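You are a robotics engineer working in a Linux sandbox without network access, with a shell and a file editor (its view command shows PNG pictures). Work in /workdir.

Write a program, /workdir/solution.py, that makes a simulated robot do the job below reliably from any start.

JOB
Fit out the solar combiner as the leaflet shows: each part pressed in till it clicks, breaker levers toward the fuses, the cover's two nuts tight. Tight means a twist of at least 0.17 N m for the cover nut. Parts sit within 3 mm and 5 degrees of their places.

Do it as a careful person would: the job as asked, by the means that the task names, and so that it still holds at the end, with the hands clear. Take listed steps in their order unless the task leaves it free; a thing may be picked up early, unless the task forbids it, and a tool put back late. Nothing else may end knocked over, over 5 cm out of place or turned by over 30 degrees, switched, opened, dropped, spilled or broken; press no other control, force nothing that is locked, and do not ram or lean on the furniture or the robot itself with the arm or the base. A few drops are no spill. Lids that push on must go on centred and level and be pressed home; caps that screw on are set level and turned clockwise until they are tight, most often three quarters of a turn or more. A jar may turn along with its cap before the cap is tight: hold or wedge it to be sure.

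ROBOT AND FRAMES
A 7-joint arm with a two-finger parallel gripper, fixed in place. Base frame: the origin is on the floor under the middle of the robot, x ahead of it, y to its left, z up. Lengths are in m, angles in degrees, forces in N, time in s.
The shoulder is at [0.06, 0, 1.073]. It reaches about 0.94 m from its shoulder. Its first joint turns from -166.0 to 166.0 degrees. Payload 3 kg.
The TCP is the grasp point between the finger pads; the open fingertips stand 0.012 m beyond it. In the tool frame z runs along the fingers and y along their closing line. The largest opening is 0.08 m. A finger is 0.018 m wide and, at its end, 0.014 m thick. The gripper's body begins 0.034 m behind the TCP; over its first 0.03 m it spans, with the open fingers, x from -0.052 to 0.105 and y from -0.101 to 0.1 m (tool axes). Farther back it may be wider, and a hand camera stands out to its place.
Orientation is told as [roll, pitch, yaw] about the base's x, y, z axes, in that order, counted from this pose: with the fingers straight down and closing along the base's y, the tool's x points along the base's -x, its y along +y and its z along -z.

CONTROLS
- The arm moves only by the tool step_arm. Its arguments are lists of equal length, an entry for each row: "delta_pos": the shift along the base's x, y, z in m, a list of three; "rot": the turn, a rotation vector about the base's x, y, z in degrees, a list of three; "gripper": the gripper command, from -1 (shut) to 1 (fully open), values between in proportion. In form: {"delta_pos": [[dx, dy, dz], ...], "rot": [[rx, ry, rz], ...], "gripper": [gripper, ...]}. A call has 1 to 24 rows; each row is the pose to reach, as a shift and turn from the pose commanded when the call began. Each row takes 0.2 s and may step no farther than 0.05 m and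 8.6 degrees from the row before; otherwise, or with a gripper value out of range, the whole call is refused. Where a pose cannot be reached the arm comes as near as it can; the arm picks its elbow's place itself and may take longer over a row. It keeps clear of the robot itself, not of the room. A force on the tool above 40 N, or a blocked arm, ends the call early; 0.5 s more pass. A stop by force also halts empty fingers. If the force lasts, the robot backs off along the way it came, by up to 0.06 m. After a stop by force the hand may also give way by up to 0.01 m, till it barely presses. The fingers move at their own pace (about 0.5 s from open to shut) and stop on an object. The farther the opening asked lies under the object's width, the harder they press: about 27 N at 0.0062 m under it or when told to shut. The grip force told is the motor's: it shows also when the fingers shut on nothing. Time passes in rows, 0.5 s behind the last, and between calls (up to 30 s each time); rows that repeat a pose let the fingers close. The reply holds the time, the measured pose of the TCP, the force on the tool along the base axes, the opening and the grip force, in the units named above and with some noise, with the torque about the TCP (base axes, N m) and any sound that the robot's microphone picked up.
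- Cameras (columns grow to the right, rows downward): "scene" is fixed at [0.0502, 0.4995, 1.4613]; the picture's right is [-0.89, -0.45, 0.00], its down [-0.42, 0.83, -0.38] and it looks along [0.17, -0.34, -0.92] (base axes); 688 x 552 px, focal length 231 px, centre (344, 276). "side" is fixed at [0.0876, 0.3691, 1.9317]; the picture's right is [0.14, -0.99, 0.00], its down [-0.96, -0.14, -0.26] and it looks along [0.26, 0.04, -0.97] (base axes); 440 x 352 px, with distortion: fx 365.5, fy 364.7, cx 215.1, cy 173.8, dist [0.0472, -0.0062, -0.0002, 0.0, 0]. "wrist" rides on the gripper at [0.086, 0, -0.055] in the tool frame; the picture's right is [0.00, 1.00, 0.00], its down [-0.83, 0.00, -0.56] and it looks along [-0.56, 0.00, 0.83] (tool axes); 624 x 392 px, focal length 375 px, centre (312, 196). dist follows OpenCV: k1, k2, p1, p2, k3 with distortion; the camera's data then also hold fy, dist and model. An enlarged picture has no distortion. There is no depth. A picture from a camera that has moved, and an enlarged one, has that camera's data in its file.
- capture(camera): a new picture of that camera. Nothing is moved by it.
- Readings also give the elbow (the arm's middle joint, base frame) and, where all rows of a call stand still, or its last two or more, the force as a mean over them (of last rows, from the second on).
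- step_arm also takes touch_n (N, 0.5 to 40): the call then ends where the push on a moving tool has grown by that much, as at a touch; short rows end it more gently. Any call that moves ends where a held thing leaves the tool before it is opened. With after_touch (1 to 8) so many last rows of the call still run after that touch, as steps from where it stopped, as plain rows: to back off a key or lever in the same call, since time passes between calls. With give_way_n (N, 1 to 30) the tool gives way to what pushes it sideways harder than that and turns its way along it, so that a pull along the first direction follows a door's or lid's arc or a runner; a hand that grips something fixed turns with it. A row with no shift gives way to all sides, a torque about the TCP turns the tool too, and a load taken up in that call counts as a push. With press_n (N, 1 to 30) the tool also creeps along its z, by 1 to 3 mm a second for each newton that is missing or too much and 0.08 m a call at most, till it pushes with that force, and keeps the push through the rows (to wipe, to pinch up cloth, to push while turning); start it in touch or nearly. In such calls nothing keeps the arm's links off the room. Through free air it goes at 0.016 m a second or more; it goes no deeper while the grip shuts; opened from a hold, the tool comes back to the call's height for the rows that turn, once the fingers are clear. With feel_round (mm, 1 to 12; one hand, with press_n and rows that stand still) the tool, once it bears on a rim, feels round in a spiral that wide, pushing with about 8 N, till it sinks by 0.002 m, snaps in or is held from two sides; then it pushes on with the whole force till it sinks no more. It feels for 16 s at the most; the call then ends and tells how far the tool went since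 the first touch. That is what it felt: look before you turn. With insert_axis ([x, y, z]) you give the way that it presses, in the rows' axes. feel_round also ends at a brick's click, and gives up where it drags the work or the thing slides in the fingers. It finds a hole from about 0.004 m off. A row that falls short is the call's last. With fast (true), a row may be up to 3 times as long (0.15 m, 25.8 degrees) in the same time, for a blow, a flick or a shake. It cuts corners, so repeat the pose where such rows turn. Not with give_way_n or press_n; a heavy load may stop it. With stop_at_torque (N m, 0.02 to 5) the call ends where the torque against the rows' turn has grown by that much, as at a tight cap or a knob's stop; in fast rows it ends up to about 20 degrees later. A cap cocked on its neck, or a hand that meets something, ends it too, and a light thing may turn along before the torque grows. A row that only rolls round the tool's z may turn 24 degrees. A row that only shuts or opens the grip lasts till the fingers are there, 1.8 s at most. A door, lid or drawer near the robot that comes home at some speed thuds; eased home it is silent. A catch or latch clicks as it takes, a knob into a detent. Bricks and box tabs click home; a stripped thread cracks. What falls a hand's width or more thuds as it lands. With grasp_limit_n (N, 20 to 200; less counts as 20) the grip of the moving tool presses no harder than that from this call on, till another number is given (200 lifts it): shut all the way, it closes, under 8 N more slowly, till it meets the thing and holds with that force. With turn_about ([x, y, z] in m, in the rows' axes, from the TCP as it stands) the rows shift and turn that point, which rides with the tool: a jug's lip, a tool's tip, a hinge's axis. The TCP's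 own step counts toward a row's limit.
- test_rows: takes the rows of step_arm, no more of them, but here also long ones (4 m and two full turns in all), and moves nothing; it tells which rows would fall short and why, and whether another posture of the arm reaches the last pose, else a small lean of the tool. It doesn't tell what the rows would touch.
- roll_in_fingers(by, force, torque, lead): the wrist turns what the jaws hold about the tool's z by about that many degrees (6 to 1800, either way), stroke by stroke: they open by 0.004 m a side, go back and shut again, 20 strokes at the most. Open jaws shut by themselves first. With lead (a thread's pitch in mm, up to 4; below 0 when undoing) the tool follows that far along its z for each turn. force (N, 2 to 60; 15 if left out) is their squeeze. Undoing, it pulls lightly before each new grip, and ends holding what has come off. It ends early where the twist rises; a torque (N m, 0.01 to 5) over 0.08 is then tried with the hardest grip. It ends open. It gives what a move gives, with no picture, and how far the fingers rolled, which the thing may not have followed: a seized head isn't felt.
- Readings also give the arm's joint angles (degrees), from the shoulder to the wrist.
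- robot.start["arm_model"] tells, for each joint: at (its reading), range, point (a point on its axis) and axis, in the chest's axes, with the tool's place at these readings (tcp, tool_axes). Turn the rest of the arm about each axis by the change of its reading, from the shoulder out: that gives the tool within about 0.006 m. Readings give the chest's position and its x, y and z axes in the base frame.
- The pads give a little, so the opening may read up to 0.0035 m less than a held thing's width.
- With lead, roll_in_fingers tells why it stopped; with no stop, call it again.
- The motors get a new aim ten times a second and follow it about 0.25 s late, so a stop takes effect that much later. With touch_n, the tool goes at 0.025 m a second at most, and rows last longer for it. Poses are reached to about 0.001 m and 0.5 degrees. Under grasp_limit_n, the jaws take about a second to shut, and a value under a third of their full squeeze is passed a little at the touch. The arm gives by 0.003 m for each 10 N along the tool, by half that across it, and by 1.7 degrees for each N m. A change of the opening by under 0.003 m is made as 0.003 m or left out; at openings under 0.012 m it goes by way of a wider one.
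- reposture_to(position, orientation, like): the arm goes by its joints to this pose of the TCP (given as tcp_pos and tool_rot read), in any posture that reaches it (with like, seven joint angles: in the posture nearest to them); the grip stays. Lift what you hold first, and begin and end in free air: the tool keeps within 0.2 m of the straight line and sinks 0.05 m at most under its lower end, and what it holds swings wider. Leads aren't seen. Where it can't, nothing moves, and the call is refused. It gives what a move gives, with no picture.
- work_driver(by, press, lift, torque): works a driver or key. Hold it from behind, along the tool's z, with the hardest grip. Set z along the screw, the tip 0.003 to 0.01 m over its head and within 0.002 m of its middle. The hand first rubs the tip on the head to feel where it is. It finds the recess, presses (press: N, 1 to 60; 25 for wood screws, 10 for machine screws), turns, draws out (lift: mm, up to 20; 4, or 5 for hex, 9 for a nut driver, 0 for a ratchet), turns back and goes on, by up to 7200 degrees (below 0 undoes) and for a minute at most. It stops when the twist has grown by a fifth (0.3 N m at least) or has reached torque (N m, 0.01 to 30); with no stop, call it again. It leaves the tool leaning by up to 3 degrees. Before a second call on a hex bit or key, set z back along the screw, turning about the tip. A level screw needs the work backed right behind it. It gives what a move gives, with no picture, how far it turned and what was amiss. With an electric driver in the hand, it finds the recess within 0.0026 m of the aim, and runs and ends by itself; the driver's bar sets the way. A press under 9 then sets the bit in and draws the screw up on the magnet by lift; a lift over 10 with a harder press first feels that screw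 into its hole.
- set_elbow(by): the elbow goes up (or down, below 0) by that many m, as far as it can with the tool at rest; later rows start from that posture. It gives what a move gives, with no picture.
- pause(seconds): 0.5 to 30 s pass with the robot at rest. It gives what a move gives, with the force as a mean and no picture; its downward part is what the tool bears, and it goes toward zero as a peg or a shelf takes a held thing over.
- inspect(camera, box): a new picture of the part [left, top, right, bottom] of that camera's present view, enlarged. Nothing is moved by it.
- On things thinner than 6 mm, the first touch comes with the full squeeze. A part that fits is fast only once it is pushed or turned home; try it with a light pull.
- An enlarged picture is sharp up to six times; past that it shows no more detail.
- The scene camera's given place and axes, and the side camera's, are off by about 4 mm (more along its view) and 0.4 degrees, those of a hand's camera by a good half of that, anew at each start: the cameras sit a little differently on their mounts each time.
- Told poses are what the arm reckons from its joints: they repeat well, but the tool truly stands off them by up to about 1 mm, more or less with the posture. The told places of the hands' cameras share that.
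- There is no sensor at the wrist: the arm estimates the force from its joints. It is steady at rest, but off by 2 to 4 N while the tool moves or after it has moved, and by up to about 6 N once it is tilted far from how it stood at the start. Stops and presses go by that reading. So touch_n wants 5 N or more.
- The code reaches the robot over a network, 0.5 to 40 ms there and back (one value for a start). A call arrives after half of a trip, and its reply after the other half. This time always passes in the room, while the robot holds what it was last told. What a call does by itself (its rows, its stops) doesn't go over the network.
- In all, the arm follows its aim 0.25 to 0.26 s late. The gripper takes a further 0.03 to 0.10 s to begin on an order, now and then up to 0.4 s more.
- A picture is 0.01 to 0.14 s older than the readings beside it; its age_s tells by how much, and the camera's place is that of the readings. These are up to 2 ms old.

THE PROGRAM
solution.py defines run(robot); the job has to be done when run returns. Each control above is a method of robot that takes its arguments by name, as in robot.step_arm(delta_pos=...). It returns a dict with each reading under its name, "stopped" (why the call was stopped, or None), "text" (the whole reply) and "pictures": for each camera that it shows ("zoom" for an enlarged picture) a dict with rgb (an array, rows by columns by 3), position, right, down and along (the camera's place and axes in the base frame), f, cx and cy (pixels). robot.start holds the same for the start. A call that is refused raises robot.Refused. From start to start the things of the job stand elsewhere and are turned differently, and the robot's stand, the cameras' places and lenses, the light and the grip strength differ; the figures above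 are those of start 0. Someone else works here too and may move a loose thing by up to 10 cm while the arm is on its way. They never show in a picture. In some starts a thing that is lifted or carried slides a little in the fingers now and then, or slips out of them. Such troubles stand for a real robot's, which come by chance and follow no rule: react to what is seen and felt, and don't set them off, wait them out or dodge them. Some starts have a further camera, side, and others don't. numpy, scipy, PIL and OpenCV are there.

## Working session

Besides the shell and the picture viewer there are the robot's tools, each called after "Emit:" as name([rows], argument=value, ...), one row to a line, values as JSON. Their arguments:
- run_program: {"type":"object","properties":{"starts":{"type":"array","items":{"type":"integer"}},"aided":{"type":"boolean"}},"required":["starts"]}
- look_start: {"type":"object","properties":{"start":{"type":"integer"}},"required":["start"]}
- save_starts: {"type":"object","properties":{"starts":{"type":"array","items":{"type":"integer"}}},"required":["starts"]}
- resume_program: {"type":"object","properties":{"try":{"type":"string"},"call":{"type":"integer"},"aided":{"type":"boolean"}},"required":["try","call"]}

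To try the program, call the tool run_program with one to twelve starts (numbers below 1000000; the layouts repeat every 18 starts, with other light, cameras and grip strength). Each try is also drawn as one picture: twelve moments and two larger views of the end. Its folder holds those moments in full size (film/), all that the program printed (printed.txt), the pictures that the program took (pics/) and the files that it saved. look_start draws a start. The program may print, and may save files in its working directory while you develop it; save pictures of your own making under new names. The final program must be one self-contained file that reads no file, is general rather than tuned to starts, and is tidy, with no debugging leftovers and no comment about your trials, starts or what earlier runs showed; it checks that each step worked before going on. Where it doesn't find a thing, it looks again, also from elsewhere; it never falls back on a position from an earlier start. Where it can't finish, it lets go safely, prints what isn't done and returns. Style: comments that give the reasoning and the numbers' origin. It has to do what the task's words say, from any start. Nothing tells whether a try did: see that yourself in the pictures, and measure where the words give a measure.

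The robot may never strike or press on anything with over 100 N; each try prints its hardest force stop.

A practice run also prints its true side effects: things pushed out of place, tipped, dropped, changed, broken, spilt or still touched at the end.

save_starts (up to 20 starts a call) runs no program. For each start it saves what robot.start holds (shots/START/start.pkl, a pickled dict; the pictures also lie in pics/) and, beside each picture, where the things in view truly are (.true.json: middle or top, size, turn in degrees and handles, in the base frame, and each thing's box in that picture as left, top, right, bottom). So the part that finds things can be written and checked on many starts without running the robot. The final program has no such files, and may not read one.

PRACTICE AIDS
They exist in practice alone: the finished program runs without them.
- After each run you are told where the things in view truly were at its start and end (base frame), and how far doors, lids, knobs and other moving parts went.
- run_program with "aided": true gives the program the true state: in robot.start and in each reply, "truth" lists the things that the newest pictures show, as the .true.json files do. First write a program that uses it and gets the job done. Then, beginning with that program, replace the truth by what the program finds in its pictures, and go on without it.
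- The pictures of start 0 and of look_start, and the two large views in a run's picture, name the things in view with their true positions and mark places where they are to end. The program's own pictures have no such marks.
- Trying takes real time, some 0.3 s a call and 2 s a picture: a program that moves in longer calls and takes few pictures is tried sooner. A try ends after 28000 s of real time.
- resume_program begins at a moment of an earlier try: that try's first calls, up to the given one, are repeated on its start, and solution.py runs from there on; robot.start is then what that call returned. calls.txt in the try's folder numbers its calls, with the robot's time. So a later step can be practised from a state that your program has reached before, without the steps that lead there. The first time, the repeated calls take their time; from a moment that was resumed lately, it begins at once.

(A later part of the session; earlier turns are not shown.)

```bash
cd /workdir && cat src/f_fit.py src/g_arm.py
```

```text
# ---------------------------------------------------------------- fitting shapes to pictures

class Edges:
    """The steps in colour that a picture shows across a shape's edges, within `reach` of where they are expected."""

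    def __init__(self, picture, shape, at, reach, blockers=()):
        index = shape.edges(at, picture.eye)
        points = apply(at, shape.point[index])
        pixels, scale = picture.project(points), picture.scale(points)
        along = picture.project(points + shape.tangent[index] @ at[:3, :3].T * MM) - pixels
        length = np.linalg.norm(along, axis=1)
        keep = picture.unblocked(points, blockers) & (length > 0.25 * scale * MM)
        self.picture, self.own, self.pixels, self.scale = picture, shape.point[index[keep]], pixels[keep], scale[keep]
        along = along[keep] / length[keep, None]
        self.normal = np.c_[-along[:, 1], along[:, 0]]
        if not len(self):
            self.offsets = self.strength = np.zeros((0, 1))
            return
        half = int(np.ceil(reach * np.median(self.scale) * 2)) + 5
        steps = np.arange(-half, half + 1) * 0.5
        line = self.pixels[:, None] + steps[:, None] * self.normal[:, None]
        profile = np.mean([picture.sample(line + k * along[:, None], picture.rgb) for k in (-1.5, 0, 1.5)], axis=0)
        profile = np.sqrt(profile + 8)  # evens out the contrast between light and shade
        slope = np.linalg.norm(profile[:, 4:] - profile[:, :-4], axis=2)
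        left, mid, right = slope[:, :-2], slope[:, 1:-1], slope[:, 2:]
        peak = (mid >= left) & (mid > right)
        self.offsets = steps[3:-3] + 0.25 * np.clip((left - right) / np.minimum(left + right - 2 * mid, -1e-6), -2, 2)
        # Grain gives slopes up to about 0.25; the ripples that sharpening leaves beside a step are discounted.
        rival = cv2.dilate(mid, np.ones((1, 15), np.uint8))
        self.strength = peak * mid ** 2 / (mid ** 2 + 0.5 ** 2) * np.clip(2.5 * mid / (rival + 1e-6) - 0.5, 0, 1)

    def __len__(self):
        return len(self.own)

    def misses(self, at, spread):
        """For each sample: how far (m) the likeliest step lies from the edge, and how much it is trusted."""
        here = ((self.picture.project(apply(at, self.own)) - self.pixels) * self.normal).sum(1)
        miss = (self.offsets - here[:, None]) / self.scale[:, None]
        spread = np.maximum(spread, 0.6 / self.scale)[:, None]
        trust = self.strength * np.exp(-0.5 * (miss / spread) ** 2)
        rows, best = np.arange(len(self)), trust.argmax(1)
        return miss[rows, best], trust[rows, best]

    def gradient(self, at):
        """The samples, and the direction in space that moves each across its edge in the picture."""
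        points, axes = apply(at, self.own), self.picture.pose[:3, :3]
        local = (points - self.picture.eye) @ axes
        return points, np.c_[self.normal, -(self.normal * local[:, :2]).sum(1) / local[:, 2]] @ axes.T


ON_BENCH = (20, 20, 0.7, 1.0, 1.0, 20)  # freedom (mm and degrees) of a thing that rests on the bench
TUMBLED = (20, 20, 20, 15, 15, 15)  # that of one which may lie on anything
EDGE_NOISE = 0.4 * MM
INDEPENDENT = 40  # the errors of neighbouring samples go together, so a fit's samples count as this many at most


def fit(shape, at, pictures, freedom=ON_BENCH, reach=3.0, axes=np.eye(3), blockers=()):
    """Moves a shape onto its edges in the pictures, from up to `reach` mm off.

    freedom: how far it may plausibly be shifted along (mm) and turned about (degrees) each of `axes`.
    Returns the pose and the share of its visible edges that the pictures bear out.
    """
    frame = pose(apply(at, shape.middle), axes)
    start, moved = inverse(frame) @ at, np.zeros(6)
    stiffness = np.diag(1 / np.r_[np.array(freedom[:3]) * MM, np.radians(freedom[3:])] ** 2)
    spread = reach * MM * 0.7
    while True:
        found = [e for e in (Edges(p, shape, at, 2 * spread, blockers) for p in pictures) if len(e)]
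        count = sum(map(len, found))
        if count < 12:
            return at, 0.0
        for _ in range(4):
            normal, right = stiffness.copy(), -stiffness @ moved
            for edges in found:
                miss, trust = edges.misses(at, spread)
                points, across = edges.gradient(at)
                rows = np.c_[across @ axes, np.cross(points - apply(at, shape.middle), across) @ axes]
                weighted = rows.T * trust * min(1, INDEPENDENT / count) / max(EDGE_NOISE, spread / 2) ** 2
                normal, right = normal + weighted @ rows, right + weighted @ miss
            moved = moved + np.linalg.solve(normal, right)
            at = frame @ twist(moved) @ start
        if spread < 0.5 * MM:
            return at, float(np.concatenate([e.misses(at, 0.5 * MM)[1] for e in found]).mean())
        spread *= 0.55


def calibrate(box, pictures):
    """Finds the box's pose and the hand camera's mounting error from views of the box from several places.

    Each view may be a little off by itself too, as the arm's reckoning is.
    Returns the box's pose and the mount's correction.
    """
    views = []
    for picture in pictures:
        match, at = spot_box(picture)
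        if match > BOX_MATCH and apart(at, box)[0] < 0.03:
            at, quality = fit(BOX, at, [picture], (10, 10, 4, 0.4, 0.4, 5))
            edges = Edges(picture, BOX, at, MM)
            miss, trust = edges.misses(at, 0.4 * MM)
            if quality > 0.6:
                views.append((edges, edges.pixels + (miss * edges.scale)[:, None] * edges.normal,
                              np.sqrt(trust) / EDGE_NOISE / edges.scale))
    if len(views) < 2:
        raise Trouble('the box does not show clearly in the hand camera')
    # Box: free on the bench. Mount and views: as far off as the robot's description allows.
    sigma = np.r_[0.05, 0.05, 0.5 * MM, 1e-4, 1e-4, 0.2, [2.5 * MM] * 3, [0.004] * 3,
                  ([0.3 * MM] * 3 + [0.0007] * 3) * len(views)]

    def residuals(v):
        out = [v / sigma]
        for k, (edges, target, weight) in enumerate(views):
            edges.picture.remount(twist(v[6:12]) @ twist(v[12 + 6 * k:]))
            pixels = edges.picture.project(apply(box @ twist(v[:6]), edges.own))
            out.append(((pixels - target) * edges.normal).sum(1) * weight)
        return np.concatenate(out)

    v = np.zeros(len(sigma))
    for _ in range(4):
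        now = residuals(v)
        jacobian = np.array([(residuals(v + d) - now) / 1e-6 for d in 1e-6 * np.eye(len(v))]).T
        v -= np.linalg.lstsq(jacobian, now, rcond=None)[0]
    for picture in pictures:
        picture.remount(twist(v[6:12]))
    return box @ twist(v[:6]), twist(v[6:12])


# ---------------------------------------------------------------- the arm

OPEN = 0.080
CAMERA = pose((0.086, 0, -0.055), np.array([[0, 1, 0], [-0.8267, 0, -0.5627], [-0.5627, 0, 0.8267]]).T)
WRIST_SIZE = np.array([624.0, 392.0])
WRIST_FOCUS = 375.0


PAD_MIDDLE, FINGERTIP = 3 * MM, 12 * MM  # beyond the TCP


@functools.lru_cache(None)
def _fingers(opening_mm):
    solids = []
    for side in both(1):
        def span(a, b):
            return sorted((side * (opening_mm / 2 + a), side * (opening_mm / 2 + b)))
        solids += [block(both(9), span(0, 14.5), (-6, 12)),  # pad, slanting shank and root
                   joined(block(both(9.5), span(7, 15), (-6, -5)), block(both(10.5), span(16, 26), (-24, -23))),
                   block(both(10.5), span(10, 26), (-35, -23))]
    return Shape(solids, solid_edges=False)


def fingers(opening):
    return _fingers(round(opening / MM))


# The rest of the hand in the tool frame: palm, housing, a block on one side, the camera and its bracket, the wrist.
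BODY = Shape([block(both(19), both(101), (-64, -34)), block(both(32), both(104), (-104, -60)),
              block((-52, -19), both(16), (-81, -45)), block((72, 105), both(14), (-85, -48)),
              block((19, 72), both(14), (-85, -55)), block(both(35), (-80, 103), (-140, -104)),
              round_bar(96, (-270, -104))], solid_edges=False)


class Arm:
    """Moves, grips and pictures, in terms of poses."""

    def __init__(self, robot):
        self.robot, self.chain = robot, Chain(robot.start)
        self.opening, self.mount, self.grey = OPEN, np.eye(4), None
        self.clicked, self.holding, self.jammed = False, False, False
        self.note(robot.start)

    def listen(self, reply):
        self.clicked |= bool(re.search('heard:.*(snap|click)', reply.get('text', '')))

    def note(self, reply):
        axes = Rotation.from_euler('xyz', reply['tool_rot'], degrees=True).as_matrix()
        self.pose = self.commanded = pose(reply['tcp_pos'], axes) @ FINGERS_DOWN
        self.width, self.joints = reply['width'], np.array(reply['joint angles'])
        self.listen(reply)
        if self.holding and (self.width < 3 * MM or 'left the tool' in (reply['stopped'] or '')):
            self.holding = False
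            raise Trouble('the part slipped out of the fingers')
        return reply

    def follow(self, poses, **options):
        """Runs rows through these poses. Returns whether a stop that the options ask for ended them.

        Rows count from the pose last commanded. Taking the measured pose for it also takes out
        the arm's standing error; only where the hand presses on something do the two differ by more.
        """
        while poses:
            rows = poses[:20]  # these turn by less than half a turn
            try:
                reply = self.note(self.robot.step_arm(
                    delta_pos=[(p[:3, 3] - self.commanded[:3, 3]).tolist() for p in rows],
                    rot=[turn_between(self.commanded, p).tolist() for p in rows],
                    gripper=[2 * self.opening / OPEN - 1] * len(rows), **options))
            except self.robot.Refused as refusal:
                raise Trouble(f'a move was refused: {refusal}') from None
            if reply['stopped'] and not options:
                raise Trouble(reply['stopped'])
            if reply['stopped'] or 'press_n' in options:
                return bool(reply['stopped'])
            short = re.search(r'out of reach\D*(\d+)', reply['text'])
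            done = int(short[1]) if short else len(rows)
            distance, angle = apart(self.pose, rows[done - 1])
            if not short and 2 * MM < distance < 0.02:
                self.commanded = pose(rows[-1][:3, 3], self.pose[:3, :3])
            poses = poses[done:]
            if short and poses and distance < 0.015 and angle < 4:  # it only grazes the end of its reach on the way
                self.raise_elbow()
                poses = self.line(self.pose, poses[0]) + poses[1:]
            elif not options and (distance > 8 * MM or angle > 2):
                self.jammed = 'at its end' in reply['text']
                raise Trouble(f'the hand stopped {distance / MM:.0f} mm and {angle:.0f} degrees short')
        return False

    @staticmethod
    def line(start, goal, step=0.04, turn_step=7.0):
        distance, angle = apart(start, goal)
        count = max(1, int(np.ceil(max(distance / step, angle / turn_step))))
        v = np.radians(turn_between(start, goal))
        return [pose(start[:3, 3] + (goal[:3, 3] - start[:3, 3]) * k / count,
                     Rotation.from_rotvec(v * k / count).as_matrix() @ start[:3, :3]) for k in range(1, count + 1)]

    def move(self, goal, step=0.04, turn_step=7.0, **options):
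        """A straight move, `step` m in each 0.2 s."""
        return self.follow(self.line(self.pose, goal, step, turn_step), **options)

    def settle(self, goal):
        """Moves to a pose and takes out what is left of the error; the joints alone reach it to about 1 mm."""
        for _ in range(4):
            self.move(goal, 0.01)
            distance, angle = apart(self.pose, goal)
            if distance < 0.35 * MM and angle < 0.3:
                break

    def rise(self, by):
        """Moves straight up, or as near to that as the arm's reach allows."""
        goal = raised(self.pose, by)
        inward = (self.chain.shoulder - goal[:3, 3]) * (1, 1, 0)
        goals = [pose(share * inward) @ goal for share in np.linspace(0, 0.1, 11)]
        self.move(next((p for p in goals if self.chain.solve(p, spare=2.0) is not None), goal), 0.015)

    def raise_elbow(self):
        """Left to itself the elbow drifts sideways, which shortens the reach and lowers the forearm."""
        _, points, _ = self.chain.forward(self.joints)
        elbow, wrist = points[[3, 5], :2] - self.chain.shoulder[:2]
        if abs(np.linalg.det([elbow, wrist])) > 0.09 * np.linalg.norm(wrist):
            self.note(self.robot.set_elbow(by=0.15))

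    @property
    def wound(self):
        """Close to the body the upper arm may roll over, and so may the forearm as the wrist passes through straight.

        Either leaves other joints near their ends.
        """
        return self.jammed or abs(self.joints[2]) > 90 or abs(self.joints[4]) > 110 and self.joints[5] < 0

    def unwind(self, goal):
        """Gets into the posture that the plans count on. That swings the hand by up to 0.2 m, so `goal` lies high up."""
        poses = self.chain.stiff_wristed(self.joints, [at_height(self.pose, goal[2, 3] - 0.1)[:3, 3], goal[:3, 3]])
        try:
            self.follow([self.pose @ inverse(poses[0]) @ p for p in poses])
        except Trouble:
            if self.pose[2, 3] < goal[2, 3] - 0.18:
                raise
        orientation = Rotation.from_matrix((goal @ FINGERS_DOWN)[:3, :3]).as_euler('xyz', degrees=True)
        try:
            self.note(self.robot.reposture_to(position=goal[:3, 3].tolist(), orientation=orientation.tolist(),
                                              like=self.chain.solve(goal).tolist()))
        except self.robot.Refused as refusal:
            raise Trouble(f'a change of posture was refused: {refusal}') from None
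        self.jammed = False

    def set_opening(self, width):
        if apart(self.pose, self.commanded)[0] > 2 * MM:  # ease off first, or the freed hand would spring forward
            self.follow([self.pose] * 2)
        self.opening, self.holding = float(np.clip(width, 0, OPEN)), False
        try:
            self.follow([self.pose])
        except Trouble:  # one finger may meet the thing before the other, hard enough for a stop
            self.follow([self.pose])

    def picture(self, points=None, margin=0.01):
        """A hand-camera picture; with points, enlarged to just take them in."""
        zoom = None
        if points is not None:
            local = apply(inverse(self.pose @ CAMERA @ self.mount), points)
            pixels = local[:, :2] / np.maximum(local[:, 2:], 0.02) * WRIST_FOCUS + WRIST_SIZE / 2
            edge = margin * WRIST_FOCUS / max(local[:, 2].mean(), 0.02)
            low, high = np.clip(pixels.min(0) - edge, 0, WRIST_SIZE), np.clip(pixels.max(0) + edge, 0, WRIST_SIZE)
            share = max(((high - low) / WRIST_SIZE).max(), 1 / 5)
            if share < 0.85:
                low = np.clip((low + high - share * WRIST_SIZE) / 2, 0, (1 - share) * WRIST_SIZE)
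                zoom = np.r_[low, np.minimum(low + share * WRIST_SIZE, WRIST_SIZE)].tolist()
        reply = self.robot.inspect(camera='wrist', box=zoom) if zoom else self.robot.capture(camera='wrist')
        self.listen(reply)
        return Picture(next(iter(reply['pictures'].values())), self.mount, self.grey, [(fingers(self.width), self.pose)])

    @staticmethod
    def viewpoint(target, yaw, distance, lean):
        """The tool pose from which the camera has `target` in the middle of its picture."""
        camera = tool_pose((0, 0, 0), yaw, lean) @ CAMERA
        return tool_pose(np.asarray(target) - camera[:3, 3] - distance * camera[:3, 2], yaw, lean)
```

```bash
cd /workdir && cat src/h_bench.py
```

```text
# ---------------------------------------------------------------- what is where

# The bench in the box's frame (mm), a little generously; a wall stands past its right end and its rear.
BENCH_X, BENCH_Y = both(610), (-280, 450)
WALLS = Shape([block((620, 700), both(900), (0, 900)), block(both(900), (450, 530), (0, 900))], solid_edges=False)
GONE, LIKELY, CLEAR, SURE = 0.15, 0.35, 0.54, 0.62  # true things mostly score 0.55 to 0.8, shadows and wrong kinds less
CONFIRMED = 0.45  # the score that a part needs in a close picture before it is taken
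WHOLE = 0.85  # the share of its edges from which on a thing counts as fully in view


class Thing:
    """A loose thing. `score` tells how well the pictures bore it out."""

    def __init__(self, kind, at, score):
        self.kind, self.at, self.score = kind, at, score
        self.top_known = 'plug' not in kind.name  # a plug's outline is the same either way up
        self.placed = False  # whether the robot put it there
        self.propped = False  # whether it was found to lie on something other than the bench or the board
        self.view = None  # the last close picture of it
        self.trusted = False  # whether it has ever shown clearly; deep shade may hide it later

    @property
    def sure(self):
        return self.score > (CONFIRMED if self.placed or self.propped else SURE)

    @property
    def middle(self):
        return apply(self.at, self.kind.shape.middle)


class Bench:
    """The box, the leaflet, the loose things and the parts already fitted."""

    def __init__(self, box):
        self.box, self.leaflet = box, None
        self.things, self.fitted = [], []

    def is_loose(self, kind):
        return not kind.holds or any(step.kind is kind for step in STEPS[len(self.fitted):])

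    def fixtures(self):
        return [(BOX, self.box)] + ([(LEAFLET, self.leaflet)] if self.leaflet is not None else [])

    def obstacles(self, besides=None):
        others = [(t.kind.bulk, t.at) for t in self.things + self.fitted if t is not besides]
        return self.fixtures() + [(WALLS, self.box)] + others

    def blockers(self, besides=None):
        """What may hide something. The board is too low for that, and the fuses lie on it."""
        return self.fixtures() + [(t.kind.shape, t.at) for t in self.things + self.fitted
                                  if t is not besides and t.kind.name != 'fuse board']

    def near(self, at, shapes, within=0.2):
        return [(shape, where) for shape, where in shapes
                if np.linalg.norm(apply(where, shape.middle) - at[:3, 3]) < shape.radius + within]

    def in_box(self, point):
        return (np.abs(apply(inverse(self.box), point)[:2]) < np.array([126, 103]) * MM).all()

    def floor_at(self, point, kind):
        """The height of what a thing would lie on there, or None off the bench and in the box."""
        x, y, _ = apply(inverse(self.box), point) / MM
        if self.in_box(point) or not (BENCH_X[0] < x < BENCH_X[1] and BENCH_Y[0] < y < BENCH_Y[1]):
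            return None
        for thing in self.things:
            local = apply(inverse(thing.at), point)
            if thing.kind.name == 'fuse board' and kind.shape.radius < 0.05 and (np.abs(local[:2]) < thing.kind.shape.high[:2]).all():
                return TABLE_Z + BOARD_TOP * MM
        return TABLE_Z

    def measure(self, kind, at, pictures, besides=None, reach=3.0, freedom=ON_BENCH, least=0.55):
        """Fits a thing in the pictures that show most of it. Returns its pose and score, or None if none shows `least`."""
        blockers = self.near(at, self.blockers(besides))
        shares = [p.share_seen(kind.shape, at, blockers) for p in pictures]
        if max(shares) < (WHOLE if kind.name == 'fuse board' else least):  # its ribs look like its ends
            return None
        pictures = [p for p, share in zip(pictures, shares) if share >= min(least, 0.55)]
        found, quality = fit(kind.shape, at, pictures, freedom, reach, blockers=blockers)
        at = kind.unspun(found, at)
        colour = max(float(p.colour_match(kind.shape, at, blockers=blockers)[0]) for p in pictures)
        # Print and glare take up some of every colour. A part of an outline is easier to match than the whole.
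        return at, quality * min(1.0, colour / 0.65) * min(1.0, max(shares) + 1 - WHOLE)

    def remeasure(self, thing, pictures, least=0.55):
        kind = thing.kind
        at = thing.at if thing.propped else kind.levelled(thing.at, self.floor_at(thing.middle, kind) or TABLE_Z)
        return self.measure(kind, at, pictures, thing, least=least)

    def lies_otherwise(self, thing, picture):
        """Checks from two sides that a thing lies as high, as level and as upright as was thought. If not, corrects that."""
        kind, pictures, sight = thing.kind, [thing.view, picture], thing.view.eye - thing.middle
        usual = self.remeasure(thing, pictures)
        if usual is None or usual[1] > 0.7:
            return False
        starts = [pose(sight / sight[2] * up * MM) @ thing.at for up in (-8, 0, 8, 16)]
        finds = []
        for at, score in filter(None, [self.measure(kind, at, pictures, thing, 3.0, TUMBLED) for at in starts]):
            if lowest(kind.shape, at) > -3 * MM and np.abs(apply(at - usual[0], kind.shape.corners)[:, 2]).max() > 3 * MM:
                finds += [(at, score)] * int(score > usual[1] + 0.1)
        if kind.round and abs(thing.at[2, 2]) > 0.9:  # from above, a nut looks much the same either way up
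            floor, over = TABLE_Z + lowest(kind.shape, usual[0]), UPSIDE_DOWN if thing.at[2, 2] > 0 else UPRIGHT
            starts = [kind.resting(over, (*apply(at, kind.shape.middle)[:2], floor), 0) for at in starts[:3]]
            finds += filter(None, [self.measure(kind, at, pictures, thing) for at in starts])
        at, score = max(finds, key=lambda found: found[1], default=usual)
        say('two views', round(usual[1], 2), round(score, 2))  # dev
        if score <= max(CONFIRMED, usual[1]):
            return False
        thing.at, thing.score, thing.propped = at, score, True
        return True

    def explain(self, sign, picture, pixel, pictures):
        """The thing that best explains a patch of colour, or None. Each kind's usual way of lying is tried first."""
        kinds = [kind for kind in KINDS.values() if kind.sign == sign and self.is_loose(kind)]
        ways = [(k, kind, *rest) for kind in kinds for k, rest in enumerate(kind.rests)]
        best = None
        for _, kind, rest, period in sorted(ways, key=lambda way: way[0]):
            sign_z = apply(kind.resting(rest, (0, 0, 0), 0), kind.sign_at)[2]
            floor = self.floor_at(picture.point_at(pixel, TABLE_Z + sign_z), kind)
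            if floor is None:
                continue
            spot = picture.point_at(pixel, floor + sign_z)
            step = min(12.0, np.degrees(5 * MM / kind.shape.radius))  # the ends are then 2.5 mm off at most
            poses = [kind.resting(rest, (0, 0, 0), yaw) for yaw in np.arange(0, period or 1, step)]
            poses = [pose(spot - apply(at, kind.sign_at)) @ at for at in poses]
            for at in picture.likeliest(kind.shape, poses, np.clip(sign[1], 12 * MM, 30 * MM), sign[0]):
                found = self.measure(kind, at, pictures, reach=2.0)
                if found and (best is None or found[1] > best.score):
                    best = Thing(kind, *found)
            if best and best.score > SURE:
                break
        return best

    def search(self, sign, picture, pictures):
        """Explains one picture's patches of a colour. Doubtful finds from other pictures are tried afresh."""
        known = [t for t in self.things if t.sure and (t.kind.sign == sign or t.kind.name != 'fuse board')]
        known = self.fixtures() + [(t.kind.shape, t.at) for t in known + self.fitted]
        tried, pixels = [], picture.patches(*sign, known)
        while len(tried) < 20:
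            pixels = [p for p in pixels if all(np.abs(p - other).max() > 4 for other in tried)]
            if not pixels:
                break
            tried.append(pixels[0])
            thing = self.explain(sign, picture, pixels[0], pictures)
            if thing and thing.score > LIKELY:
                self.add(thing)
                known.append((thing.kind.shape, thing.at))
                pixels = picture.patches(*sign, known)  # the rest of the patch may be a neighbour of the same colour

    def blobs(self, kind, pictures, place):
        """Points near a place at which all these views show a kind's colour, where nothing known has it."""
        across, up = np.arange(-0.15, 0.15, 0.004), TABLE_Z + np.arange(0.004, 0.16, 0.004)
        grid = np.stack(np.meshgrid(place[0] + across, place[1] + across, up), -1).reshape(len(across), -1, 3)
        inside = self.fixtures() + [(t.kind.shape, t.at) for t in self.fitted]
        loose = [(t.kind.shape, t.at) for t in self.things if t.sure and t.kind.name != 'fuse board']
        votes = 0
        for p in pictures:
            _, height, _ = p.spread_out(*kind.glint, p.outside(inside, kind.glint[0]) * p.outside(loose))
            pixels = p.project(grid)
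            votes = votes + np.sqrt(p.sample(pixels, height).clip(0) / 2) * p.shows(pixels) / len(pictures)
        grid, votes, found = grid.reshape(-1, 3), votes.ravel(), []
        for thing in self.fitted:
            if thing.kind.bulk is not thing.kind.shape:  # nothing falls through the clear cover
                votes = votes * (thing.kind.bulk.distance(apply(inverse(thing.at), grid)) > 0)
        while votes.max() > 0.3 and len(found) < 5:
            found.append(grid[votes.argmax()])
            votes = votes * (np.linalg.norm((grid - found[-1]) * (1, 1, 0.4), axis=1) > 0.012 + kind.glint[1])
        return found

    def hunt(self, kind, pictures, spots):
        """Searches views from several sides for a thing that lies in any way on anything, its colour at one of these spots."""
        step = min(12.0, np.degrees(6 * MM / kind.shape.radius))
        taken = self.fixtures() + [(t.kind.shape, t.at) for t in self.fitted + self.things if t.sure]
        best = None
        for tilts, spot in itertools.product(kind.tumbles(), spots):
            blockers = self.near(pose(spot), self.blockers())
            around = spot + np.array(list(itertools.product(both(6 * MM), both(6 * MM), [5 * MM])))
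            picture = max(pictures, key=lambda p: p.unblocked(around, blockers).mean() + p.scale(spot) * 1e-5)
            for tilt, period in tilts:
                poses = [pose(spot) @ turn('z', yaw) @ tilt @ pose(-kind.glint_at) for yaw in np.arange(0, period or 1, step)]
                for at in picture.likeliest(kind.shape, poses, 12 * MM, kind.sign[0])[:2]:
                    found = self.measure(kind, at, pictures, reach=4.5, freedom=TUMBLED)
                    thing = found and Thing(kind, *found)
                    if thing and (best is None or thing.score > best.score) and thing.middle[2] > TABLE_Z + 3 * MM and all(
                            shape.distance(apply(inverse(where), [thing.middle])) > 3 * MM for shape, where in taken):
                        best = thing
            if best and best.score > SURE - 0.04:  # parts of it are mostly hidden or in deep shade
                break
        return best

    def lacking(self, kind):
        """How many more parts of a kind there have to be than have been fitted or have shown clearly."""
        return ([step.kind for step in STEPS[len(self.fitted):]].count(kind)
                - sum(t.kind is kind and t.score > CLEAR for t in self.things))

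    def update(self, pictures):
        """Colour by colour: checks the known things against whole pictures, then looks for what else they show."""
        for sign in dict.fromkeys(kind.sign for kind in KINDS.values() if self.is_loose(kind)):
            doubtful = []
            for thing in [t for t in self.things if t.kind.sign == sign]:
                found = self.remeasure(thing, pictures, WHOLE)
                if found:
                    thing.trusted |= thing.score > CLEAR
                    thing.at, thing.score = found[0] if found[1] > CONFIRMED else thing.at, found[1]
                    if not thing.sure:  # it may have been moved, or be something else
                        self.things.remove(thing)
                        doubtful.append(thing)
            for picture in pictures:
                self.search(sign, picture, pictures)
            for thing in doubtful:
                if thing.score > (GONE if thing.trusted else LIKELY):
                    self.add(thing)
        # Where all parts of a kind are accounted for, a faint further one is a shadow.
        self.things = [t for t in self.things if t.score > CONFIRMED or not t.kind.holds or self.lacking(t.kind) > 0]

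    def add(self, thing):
        """Takes a new find in, unless its place is taken. Dark finds are often shadows, so they give way to all."""
        def overlaps(shape, at):
            return gap(thing.kind.bulk, thing.at, shape, at) < -5 * MM

        there = [t for t in self.things if overlaps(t.kind.bulk, t.at)]
        rivals = [t for t in there if t.kind.sign == thing.kind.sign]
        if thing.kind.sign[0] == 'dark' and there != rivals or any(overlaps(*f) for f in self.fixtures()):
            return
        if all(t.score < thing.score for t in rivals):
            self.things = [t for t in self.things if t not in rivals] + [thing]
```

```bash
cd /workdir && cat src/i_plan.py
```

```text
# ---------------------------------------------------------------- planning

# Leans of the hand at a pick. Close to the bench, the block beside the fingers allows 55 degrees one way and the
# camera 35 the other way; 40 mm higher up it is 70 and 45. A lean at the pick and the opposite one at the
# set-down make the quarter turn that stands a lying part up.
LEANS = (0, -10, 10, -20, 20, -30, 30, -35, -40, 40, 50, 55, 60, 70)
SET_DOWN_LEANS = (-46, 72)
HOVER = 0.075  # far enough off for the camera to have the part in the middle of its picture
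ROOM = 4 * MM  # least clearance of the hand; the fingers' places are known better, and need 1 mm
TRAVEL_ROOM = 0.018  # rows are 0.04 m apart, so nothing fits unnoticed between two of them


class Grasp:
    """grip: the part's pose in the tool frame. before: the same before the closing jaws have turned it square.

    widths: the part's between the pads, when it is square and before that.
    opening: that of the fingers on their way to it. way: the direction, in the tool frame, from which they come.
    """

    def __init__(self, grip, before, widths, opening, way, cost):
        self.grip, self.before, self.opening, self.way, self.cost = grip, before, opening, way, cost
        self.width, self.across = widths
        self.taken = grip  # the pose that measurements start from, so that their errors do not add up
        self.slid = False

    def tool(self, at):
        return at @ inverse(self.grip)


def lean_of(tool):
    return float(np.degrees(np.arctan2(tool[2, 0], -tool[2, 2])))


def tool_across(point, line):
    """The pose with the pads' middle at a point, closing along a line, and as upright as that allows."""
    down = line * line[2] - UP
    down /= np.linalg.norm(down)
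    return pose(point, np.c_[np.cross(line, down), line, down])


def above_bench(tool, tips, others, point):
    """Draws a grasp back until the hand clears the bench and these other shapes.

    A flat thing is thus held above the point aimed at. Returns None unless the pads reach 4 mm past it.
    """
    back = -tool_across(point, tool[:3, 1])[:3, 2]
    while ((point - apply(tool, [(x, 0, FINGERTIP) for x in both(9 * MM)])) @ back).max() > 4 * MM:
        lack = 1.3 * MM - min(lowest(tips, tool), lowest(BODY, tool) - MM, *(gap(tips, tool, *other) for other in others))
        if lack < 0:
            return tool
        tool = pose(max(lack, 0.1 * MM) * back) @ tool
    return None


class Planner:
    """Chooses grasps, resting places on the way, viewpoints and paths."""

    def __init__(self, chain, bench):
        self.chain, self.bench = chain, bench
        # The robot's own column, which the hand must not lean into.
        self.column = (Shape([round_bar(260, (0, 1250))], solid_edges=False), shift(*chain.shoulder[:2]))
        self.ground = [apply(bench.box, corner)[:2] for corner in BOX.corners]  # points known to be on the bench
        self.barred = []  # poses of the hand at which a grasp or a push has failed

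    def obstacles(self, besides=None):
        return self.bench.obstacles(besides) + [self.column]

    def is_barred(self, tool):
        return any(np.less(apart(tool, other), (6 * MM, 13)).all() for other in self.barred)

    def inland(self, points):
        """How far points lie inside the stretch between things that are known to be on the bench."""
        self.ground += [t.middle[:2] for t in self.bench.things if t.sure]
        hull = ConvexHull(self.ground)
        self.ground = list(hull.points[hull.vertices])
        return -(np.asarray(points)[:, :2] @ hull.equations[:, :2].T + hull.equations[:, 2]).max(1)

    @staticmethod
    def room(tool, opening, obstacles, enough=-1.0):
        """The hand's clearance from these obstacles. Gives up once it is less than `enough`."""
        least = 1.0
        for shape, spare in ((fingers(opening), ROOM - MM), (BODY, 0.0)):
            for other in obstacles:
                least = min(least, gap(shape, tool, *other) + spare)
                if least < enough:
                    return least
        return least

    def strain(self, tool, obstacles):
        """How near the arm is to the ends of its travel (0 to 1); None if it cannot hold this pose."""
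        joints = self.chain.solve(tool)
        if joints is None:
            return None
        _, points, _ = self.chain.forward(joints)
        forearm = np.linspace(points[5], points[3], 8)  # a link about 0.06 m in radius
        if forearm[:, 2].min() < TABLE_Z + 0.08 or any(shape.distance(apply(inverse(at), forearm)).min() < 0.068
                                                      for shape, at in obstacles if shape is not self.column[0]):
            return None
        spare = np.minimum(joints - self.chain.low, self.chain.high - joints)
        # A wrist that is bent back with the forearm rolled may turn over on its way through straight.
        bent_back = ramp(joints[5], 15, -5) * (1 + 2 * ramp(abs(joints[4]), 30, 70))
        return float(ramp(spare[4:].min(), 30, 5) + bent_back + 3.5 * ramp(joints[3] - STRAIGHT_ELBOW, 30, 9))

    def rate(self, tools, width, margins, obstacles):
        """Cost and opening for passing through these poses with the fingers as open as fits; None if none does."""
        for margin in margins:
            opening, room = min(OPEN, width + 2 * margin * MM), 1.0
            for tool in tools:
                room = min(room, self.room(tool, opening, obstacles, ROOM))
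                if room < ROOM:
                    break
            else:
                strains = [self.strain(tool, obstacles) for tool in (tools[0], tools[-1])]
                if None in strains:
                    return None
                return max(strains) + ramp(room, 15 * MM, ROOM) + (1 - margin / margins[0]), opening
        return None

    def grasps(self, kind, lying, obstacles, goal, leans=SET_DOWN_LEANS, tight=False):
        """The ten best ways to take a thing, best first.

        Only those count that leave the hand's lean within `leans` once the thing lies like `goal`.
        tight: also those with little room, and with the hand turned from square, as far things may need.
        """
        obstacles = self.bench.near(lying, obstacles, 0.45)
        beneath = [other for other in obstacles if gap(kind.bulk, lying, *other) < 2 * MM]
        skews = (0, -10, 10, -20, 20, -28, 28)[:(3 if kind.round else 7) if tight else 1]
        asides = (0, -4, 4) if tight and kind.round else (0,)  # mm off its middle, to keep off a wall beside it
        ways = sorted((abs(lean) / 25 + abs(skew) / 7 + abs(aside) / 3 + (0 if kind.round else rank / 4),
                       rank, skew, aside, side, lean) for rank, skew, aside, side, lean in itertools.product(
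                          range(len(kind.holds)), skews, asides, both(1), range(-45, 71, 5) if tight else LEANS))
        found = []
        for cost, rank, skew, aside, side, lean in ways:
            line, width, point = kind.holds[rank]
            # What the 18 mm wide pads have to span:
            across = width / np.cos(np.radians(skew)) + 0.018 * abs(np.tan(np.radians(skew)))
            if abs(lying[2, :3] @ line) > 0.7 or across > OPEN - 5 * MM:
                continue
            point, tips = apply(lying, point), fingers(width + 8 * MM)
            at = pose(point) @ turn('z', skew) @ pose(-point) @ lying
            tool = tool_across(point, side * at[:3, :3] @ line) @ shift(aside * MM) @ turn('y', lean) @ shift(z=-PAD_MIDDLE)
            onward = goal @ inverse(at)
            then = onward @ tool
            if abs(then[2, 1]) > 0.3 or not leans[0] < lean_of(then) < leans[1] or self.chain.too_far(tool):
                continue
            tool = above_bench(tool, tips, beneath + [(kind.bulk, at)], point)
            if tool is not None and lowest(kind.bulk, goal) < MM:  # it is to be laid on the bench again
                then = above_bench(onward @ tool, tips, [], apply(onward, point))
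                tool = None if then is None else inverse(onward) @ then
            if (tool is None or gap(BODY, tool, kind.bulk, lying) < ROOM
                    or self.room(tool, across + 5 * MM, obstacles, ROOM) < ROOM
                    or self.is_barred(tool)):
                continue
            for back in (1, 0, 9) if lean else (1,):  # from above, along the fingers, or between the two
                way = tool[2, :3] - back * UP
                way /= np.linalg.norm(way)
                rated = self.rate([tool @ pose(by * way) for by in (0, 0.02, 0.045, HOVER)], across,
                                  (11, 7, 4, 2.5) if tight else (11, 7, 4), obstacles)
                if rated and all(gap(fingers(rated[1]), tool @ pose(by * MM * way), kind.bulk, lying) > 1.9 * MM
                                 for by in (4, 10, 16, 24)):  # a shoulder of the thing itself may be in the way
                    found.append(Grasp(inverse(tool) @ at, inverse(tool) @ lying, (width, across), rated[1], way,
                                       cost + rated[0]))
                    break
            if len(found) == 16:
                break
        return sorted(found, key=lambda grasp: grasp.cost)[:10]

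    def effort(self, thing, more=(), at=None):
        """How awkward a thing is to take, with some more obstacles about or from another pose."""
        at = thing.kind.squared(thing.at if at is None else at)
        for tight in (False, True):
            grasps = self.grasps(thing.kind, at, self.obstacles(thing) + list(more), at, tight=tight)
            if grasps:
                return grasps[0].cost + 2 * tight
        return np.inf

    def putting(self, grasp, goal, obstacles):
        """Cost and opening for letting go of the part at `goal`; None if the hand cannot."""
        tool = grasp.tool(goal)
        if lowest(BODY, tool) < 2 * MM or lowest(fingers(grasp.width), tool) < 0.5 * MM:
            return None
        if self.room(tool, grasp.width, obstacles, ROOM) < ROOM:
            return None
        rated = self.rate([raised(tool, by) for by in (0, 0.03, 0.07)], grasp.width, (5, 3, 1.6), obstacles)
        return rated and (rated[0] + abs(lean_of(tool)) / 25, rated[1])

    def free_spots(self, kind, near, obstacles, count=10):
        """Places to put a thing down: roomy, in easy reach, and well away from the bench's edge."""
        grid = np.array(list(itertools.product(range(*BENCH_X, 15), range(*BENCH_Y, 15), [5]))) * MM
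        spots = apply(self.bench.box, grid)
        spots = spots[self.inland(spots) > 0.02]
        room = np.min([shape.distance(apply(inverse(at), spots)) for shape, at in obstacles], axis=0)
        room -= np.hypot(*np.sort(kind.bulk.high - kind.bulk.low)[1:]) / 2
        reach = np.linalg.norm(spots[:, :2] - self.chain.shoulder[:2], axis=1)
        cost = (4 * ramp(room, 0.09, 0) + 4 * np.linalg.norm(spots - near, axis=1)
                + 3 * ramp(reach, 0.62, 0.80) + 3 * ramp(reach, 0.45, 0.30))
        chosen = []
        for k in np.argsort(cost):
            if room[k] > 5 * MM and all(np.linalg.norm(spots[k] - other) > 0.07 for other in chosen):
                chosen.append(np.r_[spots[k, :2], TABLE_Z])
                if len(chosen) == count:
                    break
        return chosen

    def lay_down(self, kind, grasp, wish):
        """Where a held part can be put on the bench, as level as may be, and best the same way up as `wish`."""
        obstacles = self.obstacles()
        spots = self.free_spots(kind, wish[:3, 3], obstacles, 4)

        def cost(lean):
            at = tool_pose((0, 0, 0), 0, lean) @ grasp.grip
            level = kind.levelled(at, 0)
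            return apart(at, level)[1] / 4 + 3 * (level[2, :3] @ wish[2, :3] < 0.7)

        for lean, spot in itertools.product(sorted(range(-45, 71, 3), key=cost), spots):
            options = []
            for yaw in range(0, 360, 30):
                goal = kind.resting(pose(axes=(tool_pose(spot, yaw, lean) @ grasp.grip)[:3, :3]), spot, 0)
                goal = raised(goal, max(0.0, MM - lowest(fingers(grasp.width), grasp.tool(goal))))
                rated = self.putting(grasp, goal, self.bench.near(goal, obstacles, 0.45))
                options += [(rated[0], goal)] if rated else []
            if options:
                return min(options, key=lambda option: option[0])[1]
        raise Trouble(f'there is no room to put the {kind.name} down')

    def next_move(self, thing, step, avoiding=None):
        """How to take a thing and where to put it: in its seat if one move can do that, else on the bench,
        standing up or lying, so that the next move or the one after it can.

        avoiding: more obstacles for the later moves. The thing then goes to another place on the bench first.
        Returns the grasp, the goal and whether that is the seat; or None.
        """
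        kind, now = thing.kind, self.obstacles(thing)
        later = now + list(avoiding or ())
        seats = [raised(self.bench.box @ seat, step.short) for seat in step.seats]
        start = kind.squared(thing.at)
        spots = self.free_spots(kind, apply(start, kind.shape.middle), later)
        ratings = {}

        def best_move(grasps, goals):
            """The cheapest grasp and goal that go together, as (cost, grasp, goal), or None."""
            best = None
            for grasp, goal in itertools.product(grasps, goals):
                if best and grasp.cost >= best[0]:
                    break
                key = tuple(np.r_[grasp.grip, goal].round(4).flat)
                if key not in ratings:
                    ratings[key] = self.putting(grasp, goal, self.bench.near(goal, now, 0.45))
                if ratings[key] and (best is None or grasp.cost + ratings[key][0] < best[0]):
                    best = (grasp.cost + ratings[key][0], grasp, goal)
            return best

        def onward(at, stops, tight=False):
            """stops: the way it is to rest at each stop."""
            obstacles = now if at is start else later
            if not stops:
                return best_move(self.grasps(kind, at, obstacles, seats[0], both(step.lean), tight), seats)
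            rested = kind.resting(stops[0], (0, 0, TABLE_Z), 0)
            grasps, options, tried = self.grasps(kind, at, obstacles, rested, tight=tight), [], 0
            for spot in spots if grasps else ():
                moves = (best_move(grasps, [kind.resting(stops[0], spot, yaw)]) for yaw in range(0, 360, 20))
                for cost, grasp, goal in sorted(filter(None, moves), key=lambda move: move[0]):
                    remainder, tried = onward(kind.squared(kind.levelled(goal, TABLE_Z)), stops[1:]), tried + 1
                    if remainder:
                        options.append((cost + remainder[0], grasp, goal))
                    if len(options) == (6 if at is start else 1):
                        break
                if options or tried > 60:
                    break
            return min(options, key=lambda move: move[0], default=None)

        same = pose(axes=kind.levelled(start, 0)[:3, :3])
        routes = [(), (same,)][avoiding is not None:]
        if kind.name == 'comb bar':  # it cannot stand on its pins
            routes += [(ON_BACK,)]
        elif kind.round and same[2, 2] < 0.9:  # too low for a full quarter turn; it tips the last 15 degrees by itself
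            routes = [(turn('x', -15),), (same, turn('x', -15))]
            if same[2, 2] < -0.9:
                routes = [(turn('x', -105) @ turn('z', spin), turn('x', -15)) for spin in range(0, 180, 30)]
        elif same[2, 2] < -0.9:
            routes = [(rest, UPRIGHT) for rest in (ON_LEFT, ON_RIGHT, ON_BACK)]
        elif same[2, 2] < 0.9:
            routes = [(UPRIGHT,), (same, UPRIGHT)]
        for tight, stops in itertools.product((False, True), routes):
            move = onward(start, stops, tight)
            if move:
                return move[1], move[2], not stops
        return None

    def pusher(self, thing, point, way, obstacles):
        """How shut fingers can move a point of a thing along `way`: from behind, or bearing on it from above.

        Returns the cost, their pose at the beginning and whether they bear on it; or None.
        """
        bulk, along, tips = thing.kind.bulk, way / np.linalg.norm(way), fingers(0)
        aside = np.cross(UP, along)
        aside *= np.ptp(bulk.corners @ (aside @ thing.at[:3, :3])) / 5
        ways = sorted((2 * on_top + abs(lean) / 25 + spin % 90 / 45 + abs(off) / 2, on_top, off, spin, lean)
                      for on_top, off, spin, lean in itertools.product((0, 1), (0, -1, 1), range(0, 360, 45), (0, -20, 20, -35, 35, 50)))
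        for cost, on_top, off, spin, lean in ways:
            tool = tool_pose((0, 0, 0), heading(way) + spin, lean)
            tip = apply(tool, (-9 * MM * np.sign(lean), 0, FINGERTIP))
            tool = pose(point + off * aside - tip) @ tool
            while (clear := gap(tips, tool, bulk, thing.at)) < 2 * MM:
                tool = pose((2.5 * MM - clear) * (UP if on_top else -along)) @ tool
            stroke = [raised(tool, 0.04)] + [pose(share * way) @ tool for share in np.linspace(0, 1, 4)]
            if (all(self.room(p, 0, obstacles, ROOM) >= ROOM for p in stroke) and gap(BODY, tool, bulk, thing.at) > 8 * MM
                    and lowest(BODY, tool) > ROOM and not self.is_barred(tool) and self.strain(tool, obstacles) is not None
                    and self.strain(stroke[-1], obstacles) is not None):
                return cost, tool, bool(on_top)
        return None

    def shove(self, thing):
        """A push after which a hemmed-in thing should be easier to take.

        Pushed in its middle it slides, pushed at one end it swings round the other. Returns the hand's first pose,
        whether it bears on the thing, the hand's shift, and the thing as it is expected then; or None.
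        """
        kind, middle = thing.kind, thing.middle
        obstacles = self.bench.near(thing.at, self.obstacles(thing), 0.45)
        length = max((thing.at[:3, :3] * (kind.shape.high - kind.shape.low)).T, key=lambda side: np.hypot(*side[:2]))
        pushes = [(middle, middle, by * (self.bench.box @ turn('z', angle))[:3, 0], 0)
                  for by in (0.02, 0.05, 0.09) for angle in range(0, 360, 30)]
        pushes += [(middle + end * length, middle - end * length, np.zeros(3), angle)
                   for end in both(0.35) for angle in (-80, -50, 50, 80) if not kind.round]
        # A funnel above the thing, which the hand needs to be free.
        funnel = [apply(turn('z', angle), (out, 0, up)) for out, up in ((0.03, 0.01), (0.04, 0.04), (0.08, 0.06))
                  for angle in range(0, 360, 30)]

        def overlap(at):  # raised a little, since it may ride over low ribs
            return -min(0, *(gap(kind.bulk, raised(at, 4 * MM), *other) for other in obstacles))

        likely = []
        for point, pivot, slide, angle in pushes:
            moves = [pose(pivot + share * slide) @ turn('z', share * angle) @ pose(-pivot) for share in (0.25, 0.5, 0.75, 1)]
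            then, way = Thing(kind, moves[-1] @ thing.at, thing.score), apply(moves[-1], point) - point
            jam = max(overlap(move @ thing.at) for move in moves) - overlap(thing.at)
            was, will = self.inland([middle, then.middle])
            free = np.min([shape.distance(apply(inverse(at), then.middle + funnel)) for shape, at in obstacles], axis=0)
            if jam < 0.016 and will > min(was - 0.02, 0.02):
                likely.append((400 * jam + 20 * np.linalg.norm(way) - 4 * ramp(free, 0, 0.02).mean(), point, way, then))
        options = []
        for cost, point, way, then in sorted(likely, key=lambda option: option[0])[:20]:
            push = self.pusher(thing, point, way, obstacles)
            if push:
                options.append((cost + push[0] / 2 + min(self.effort(thing, at=then.at), 10), *push[1:], way, then))
        return min(options, key=lambda option: option[0])[1:] if options else None

    def viewpoint(self, target, distance, prefer):
        """A pose within reach from which the camera sees `target` from well above. prefer: rates the camera's place."""
        bearing, obstacles, options = heading(target - self.chain.shoulder), self.obstacles(), []
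        for lean, swing in itertools.product((24, 12, 0, -12, -24), range(-90, 181, 30)):
            tool = Arm.viewpoint(target, bearing + swing, distance, lean)
            cost = abs(lean - 18) / 30 + abs(swing) / 150 - prefer((tool @ CAMERA)[:3, 3])
            options.append((cost, tool))
        for _, tool in sorted(options, key=lambda option: option[0]):
            if self.room(tool, OPEN, obstacles) > 0.02 and self.strain(tool, obstacles) is not None:
                return tool
        return None

    def path(self, start, goal, opening, load=None, via=None):
        """A swing round the shoulder that rises over what is in the way. load: (shape, grip). via: a pose on the way.

        A load is carried no higher than need be. The empty hand keeps above the tallest loose thing,
        since it is also used to look for things whose places are not known.
        """
        obstacles = self.obstacles()
        floor = 0.01 if load or np.linalg.norm((start - goal)[:2, 3]) < 0.06 else 0.09

        def free_height(tool):
            while tool[2, 3] < TABLE_Z + 0.42:
                shapes = [(BODY, tool), (fingers(opening), tool)] + ([(load[0], tool @ load[1])] if load else [])
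                room = min(min(lowest(*own) - floor, *(gap(*own, *other) for other in obstacles)) for own in shapes)
                if room > TRAVEL_ROOM:
                    break
                tool = raised(tool, max(TRAVEL_ROOM - room, 6 * MM))
            return tool[2, 3]

        direct = self.chain.arc(start, goal)
        middle = direct[len(direct) // 2]
        out = shift(*self.chain.shoulder[:2], middle[2, 3]) @ turn('z', self.chain.bearing(middle))
        # Where the arm cannot follow the direct way, it goes by way of an upright hand in easy reach.
        vias = [tool_pose((out @ shift(reach))[:3, 3], tool_yaw(middle)) for reach in (0.65, 0.55)]
        for stop in ([] if via is None else [via]) + [None] + vias:
            swing = [start] + (direct if stop is None else self.chain.arc(start, stop) + self.chain.arc(stop, goal))
            heights = np.pad([free_height(p) for p in swing], 1, mode='edge')
            heights = np.max([heights[:-2], heights[1:-1], heights[2:]], axis=0)
            heights = np.minimum(np.maximum.accumulate(heights), np.maximum.accumulate(heights[::-1])[::-1])
            corners = [start] + [at_height(p, z) for p, z in zip(swing, heights)] + [goal]
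            if all(self.chain.solve(p, spare=2.0) is not None for p in corners[2:-2:2]):
                break
        return [p for a, b in zip(corners, corners[1:]) if not np.allclose(a, b, atol=1e-4)
                for p in Arm.line(a, b, 0.045, 8)] + [goal]
```

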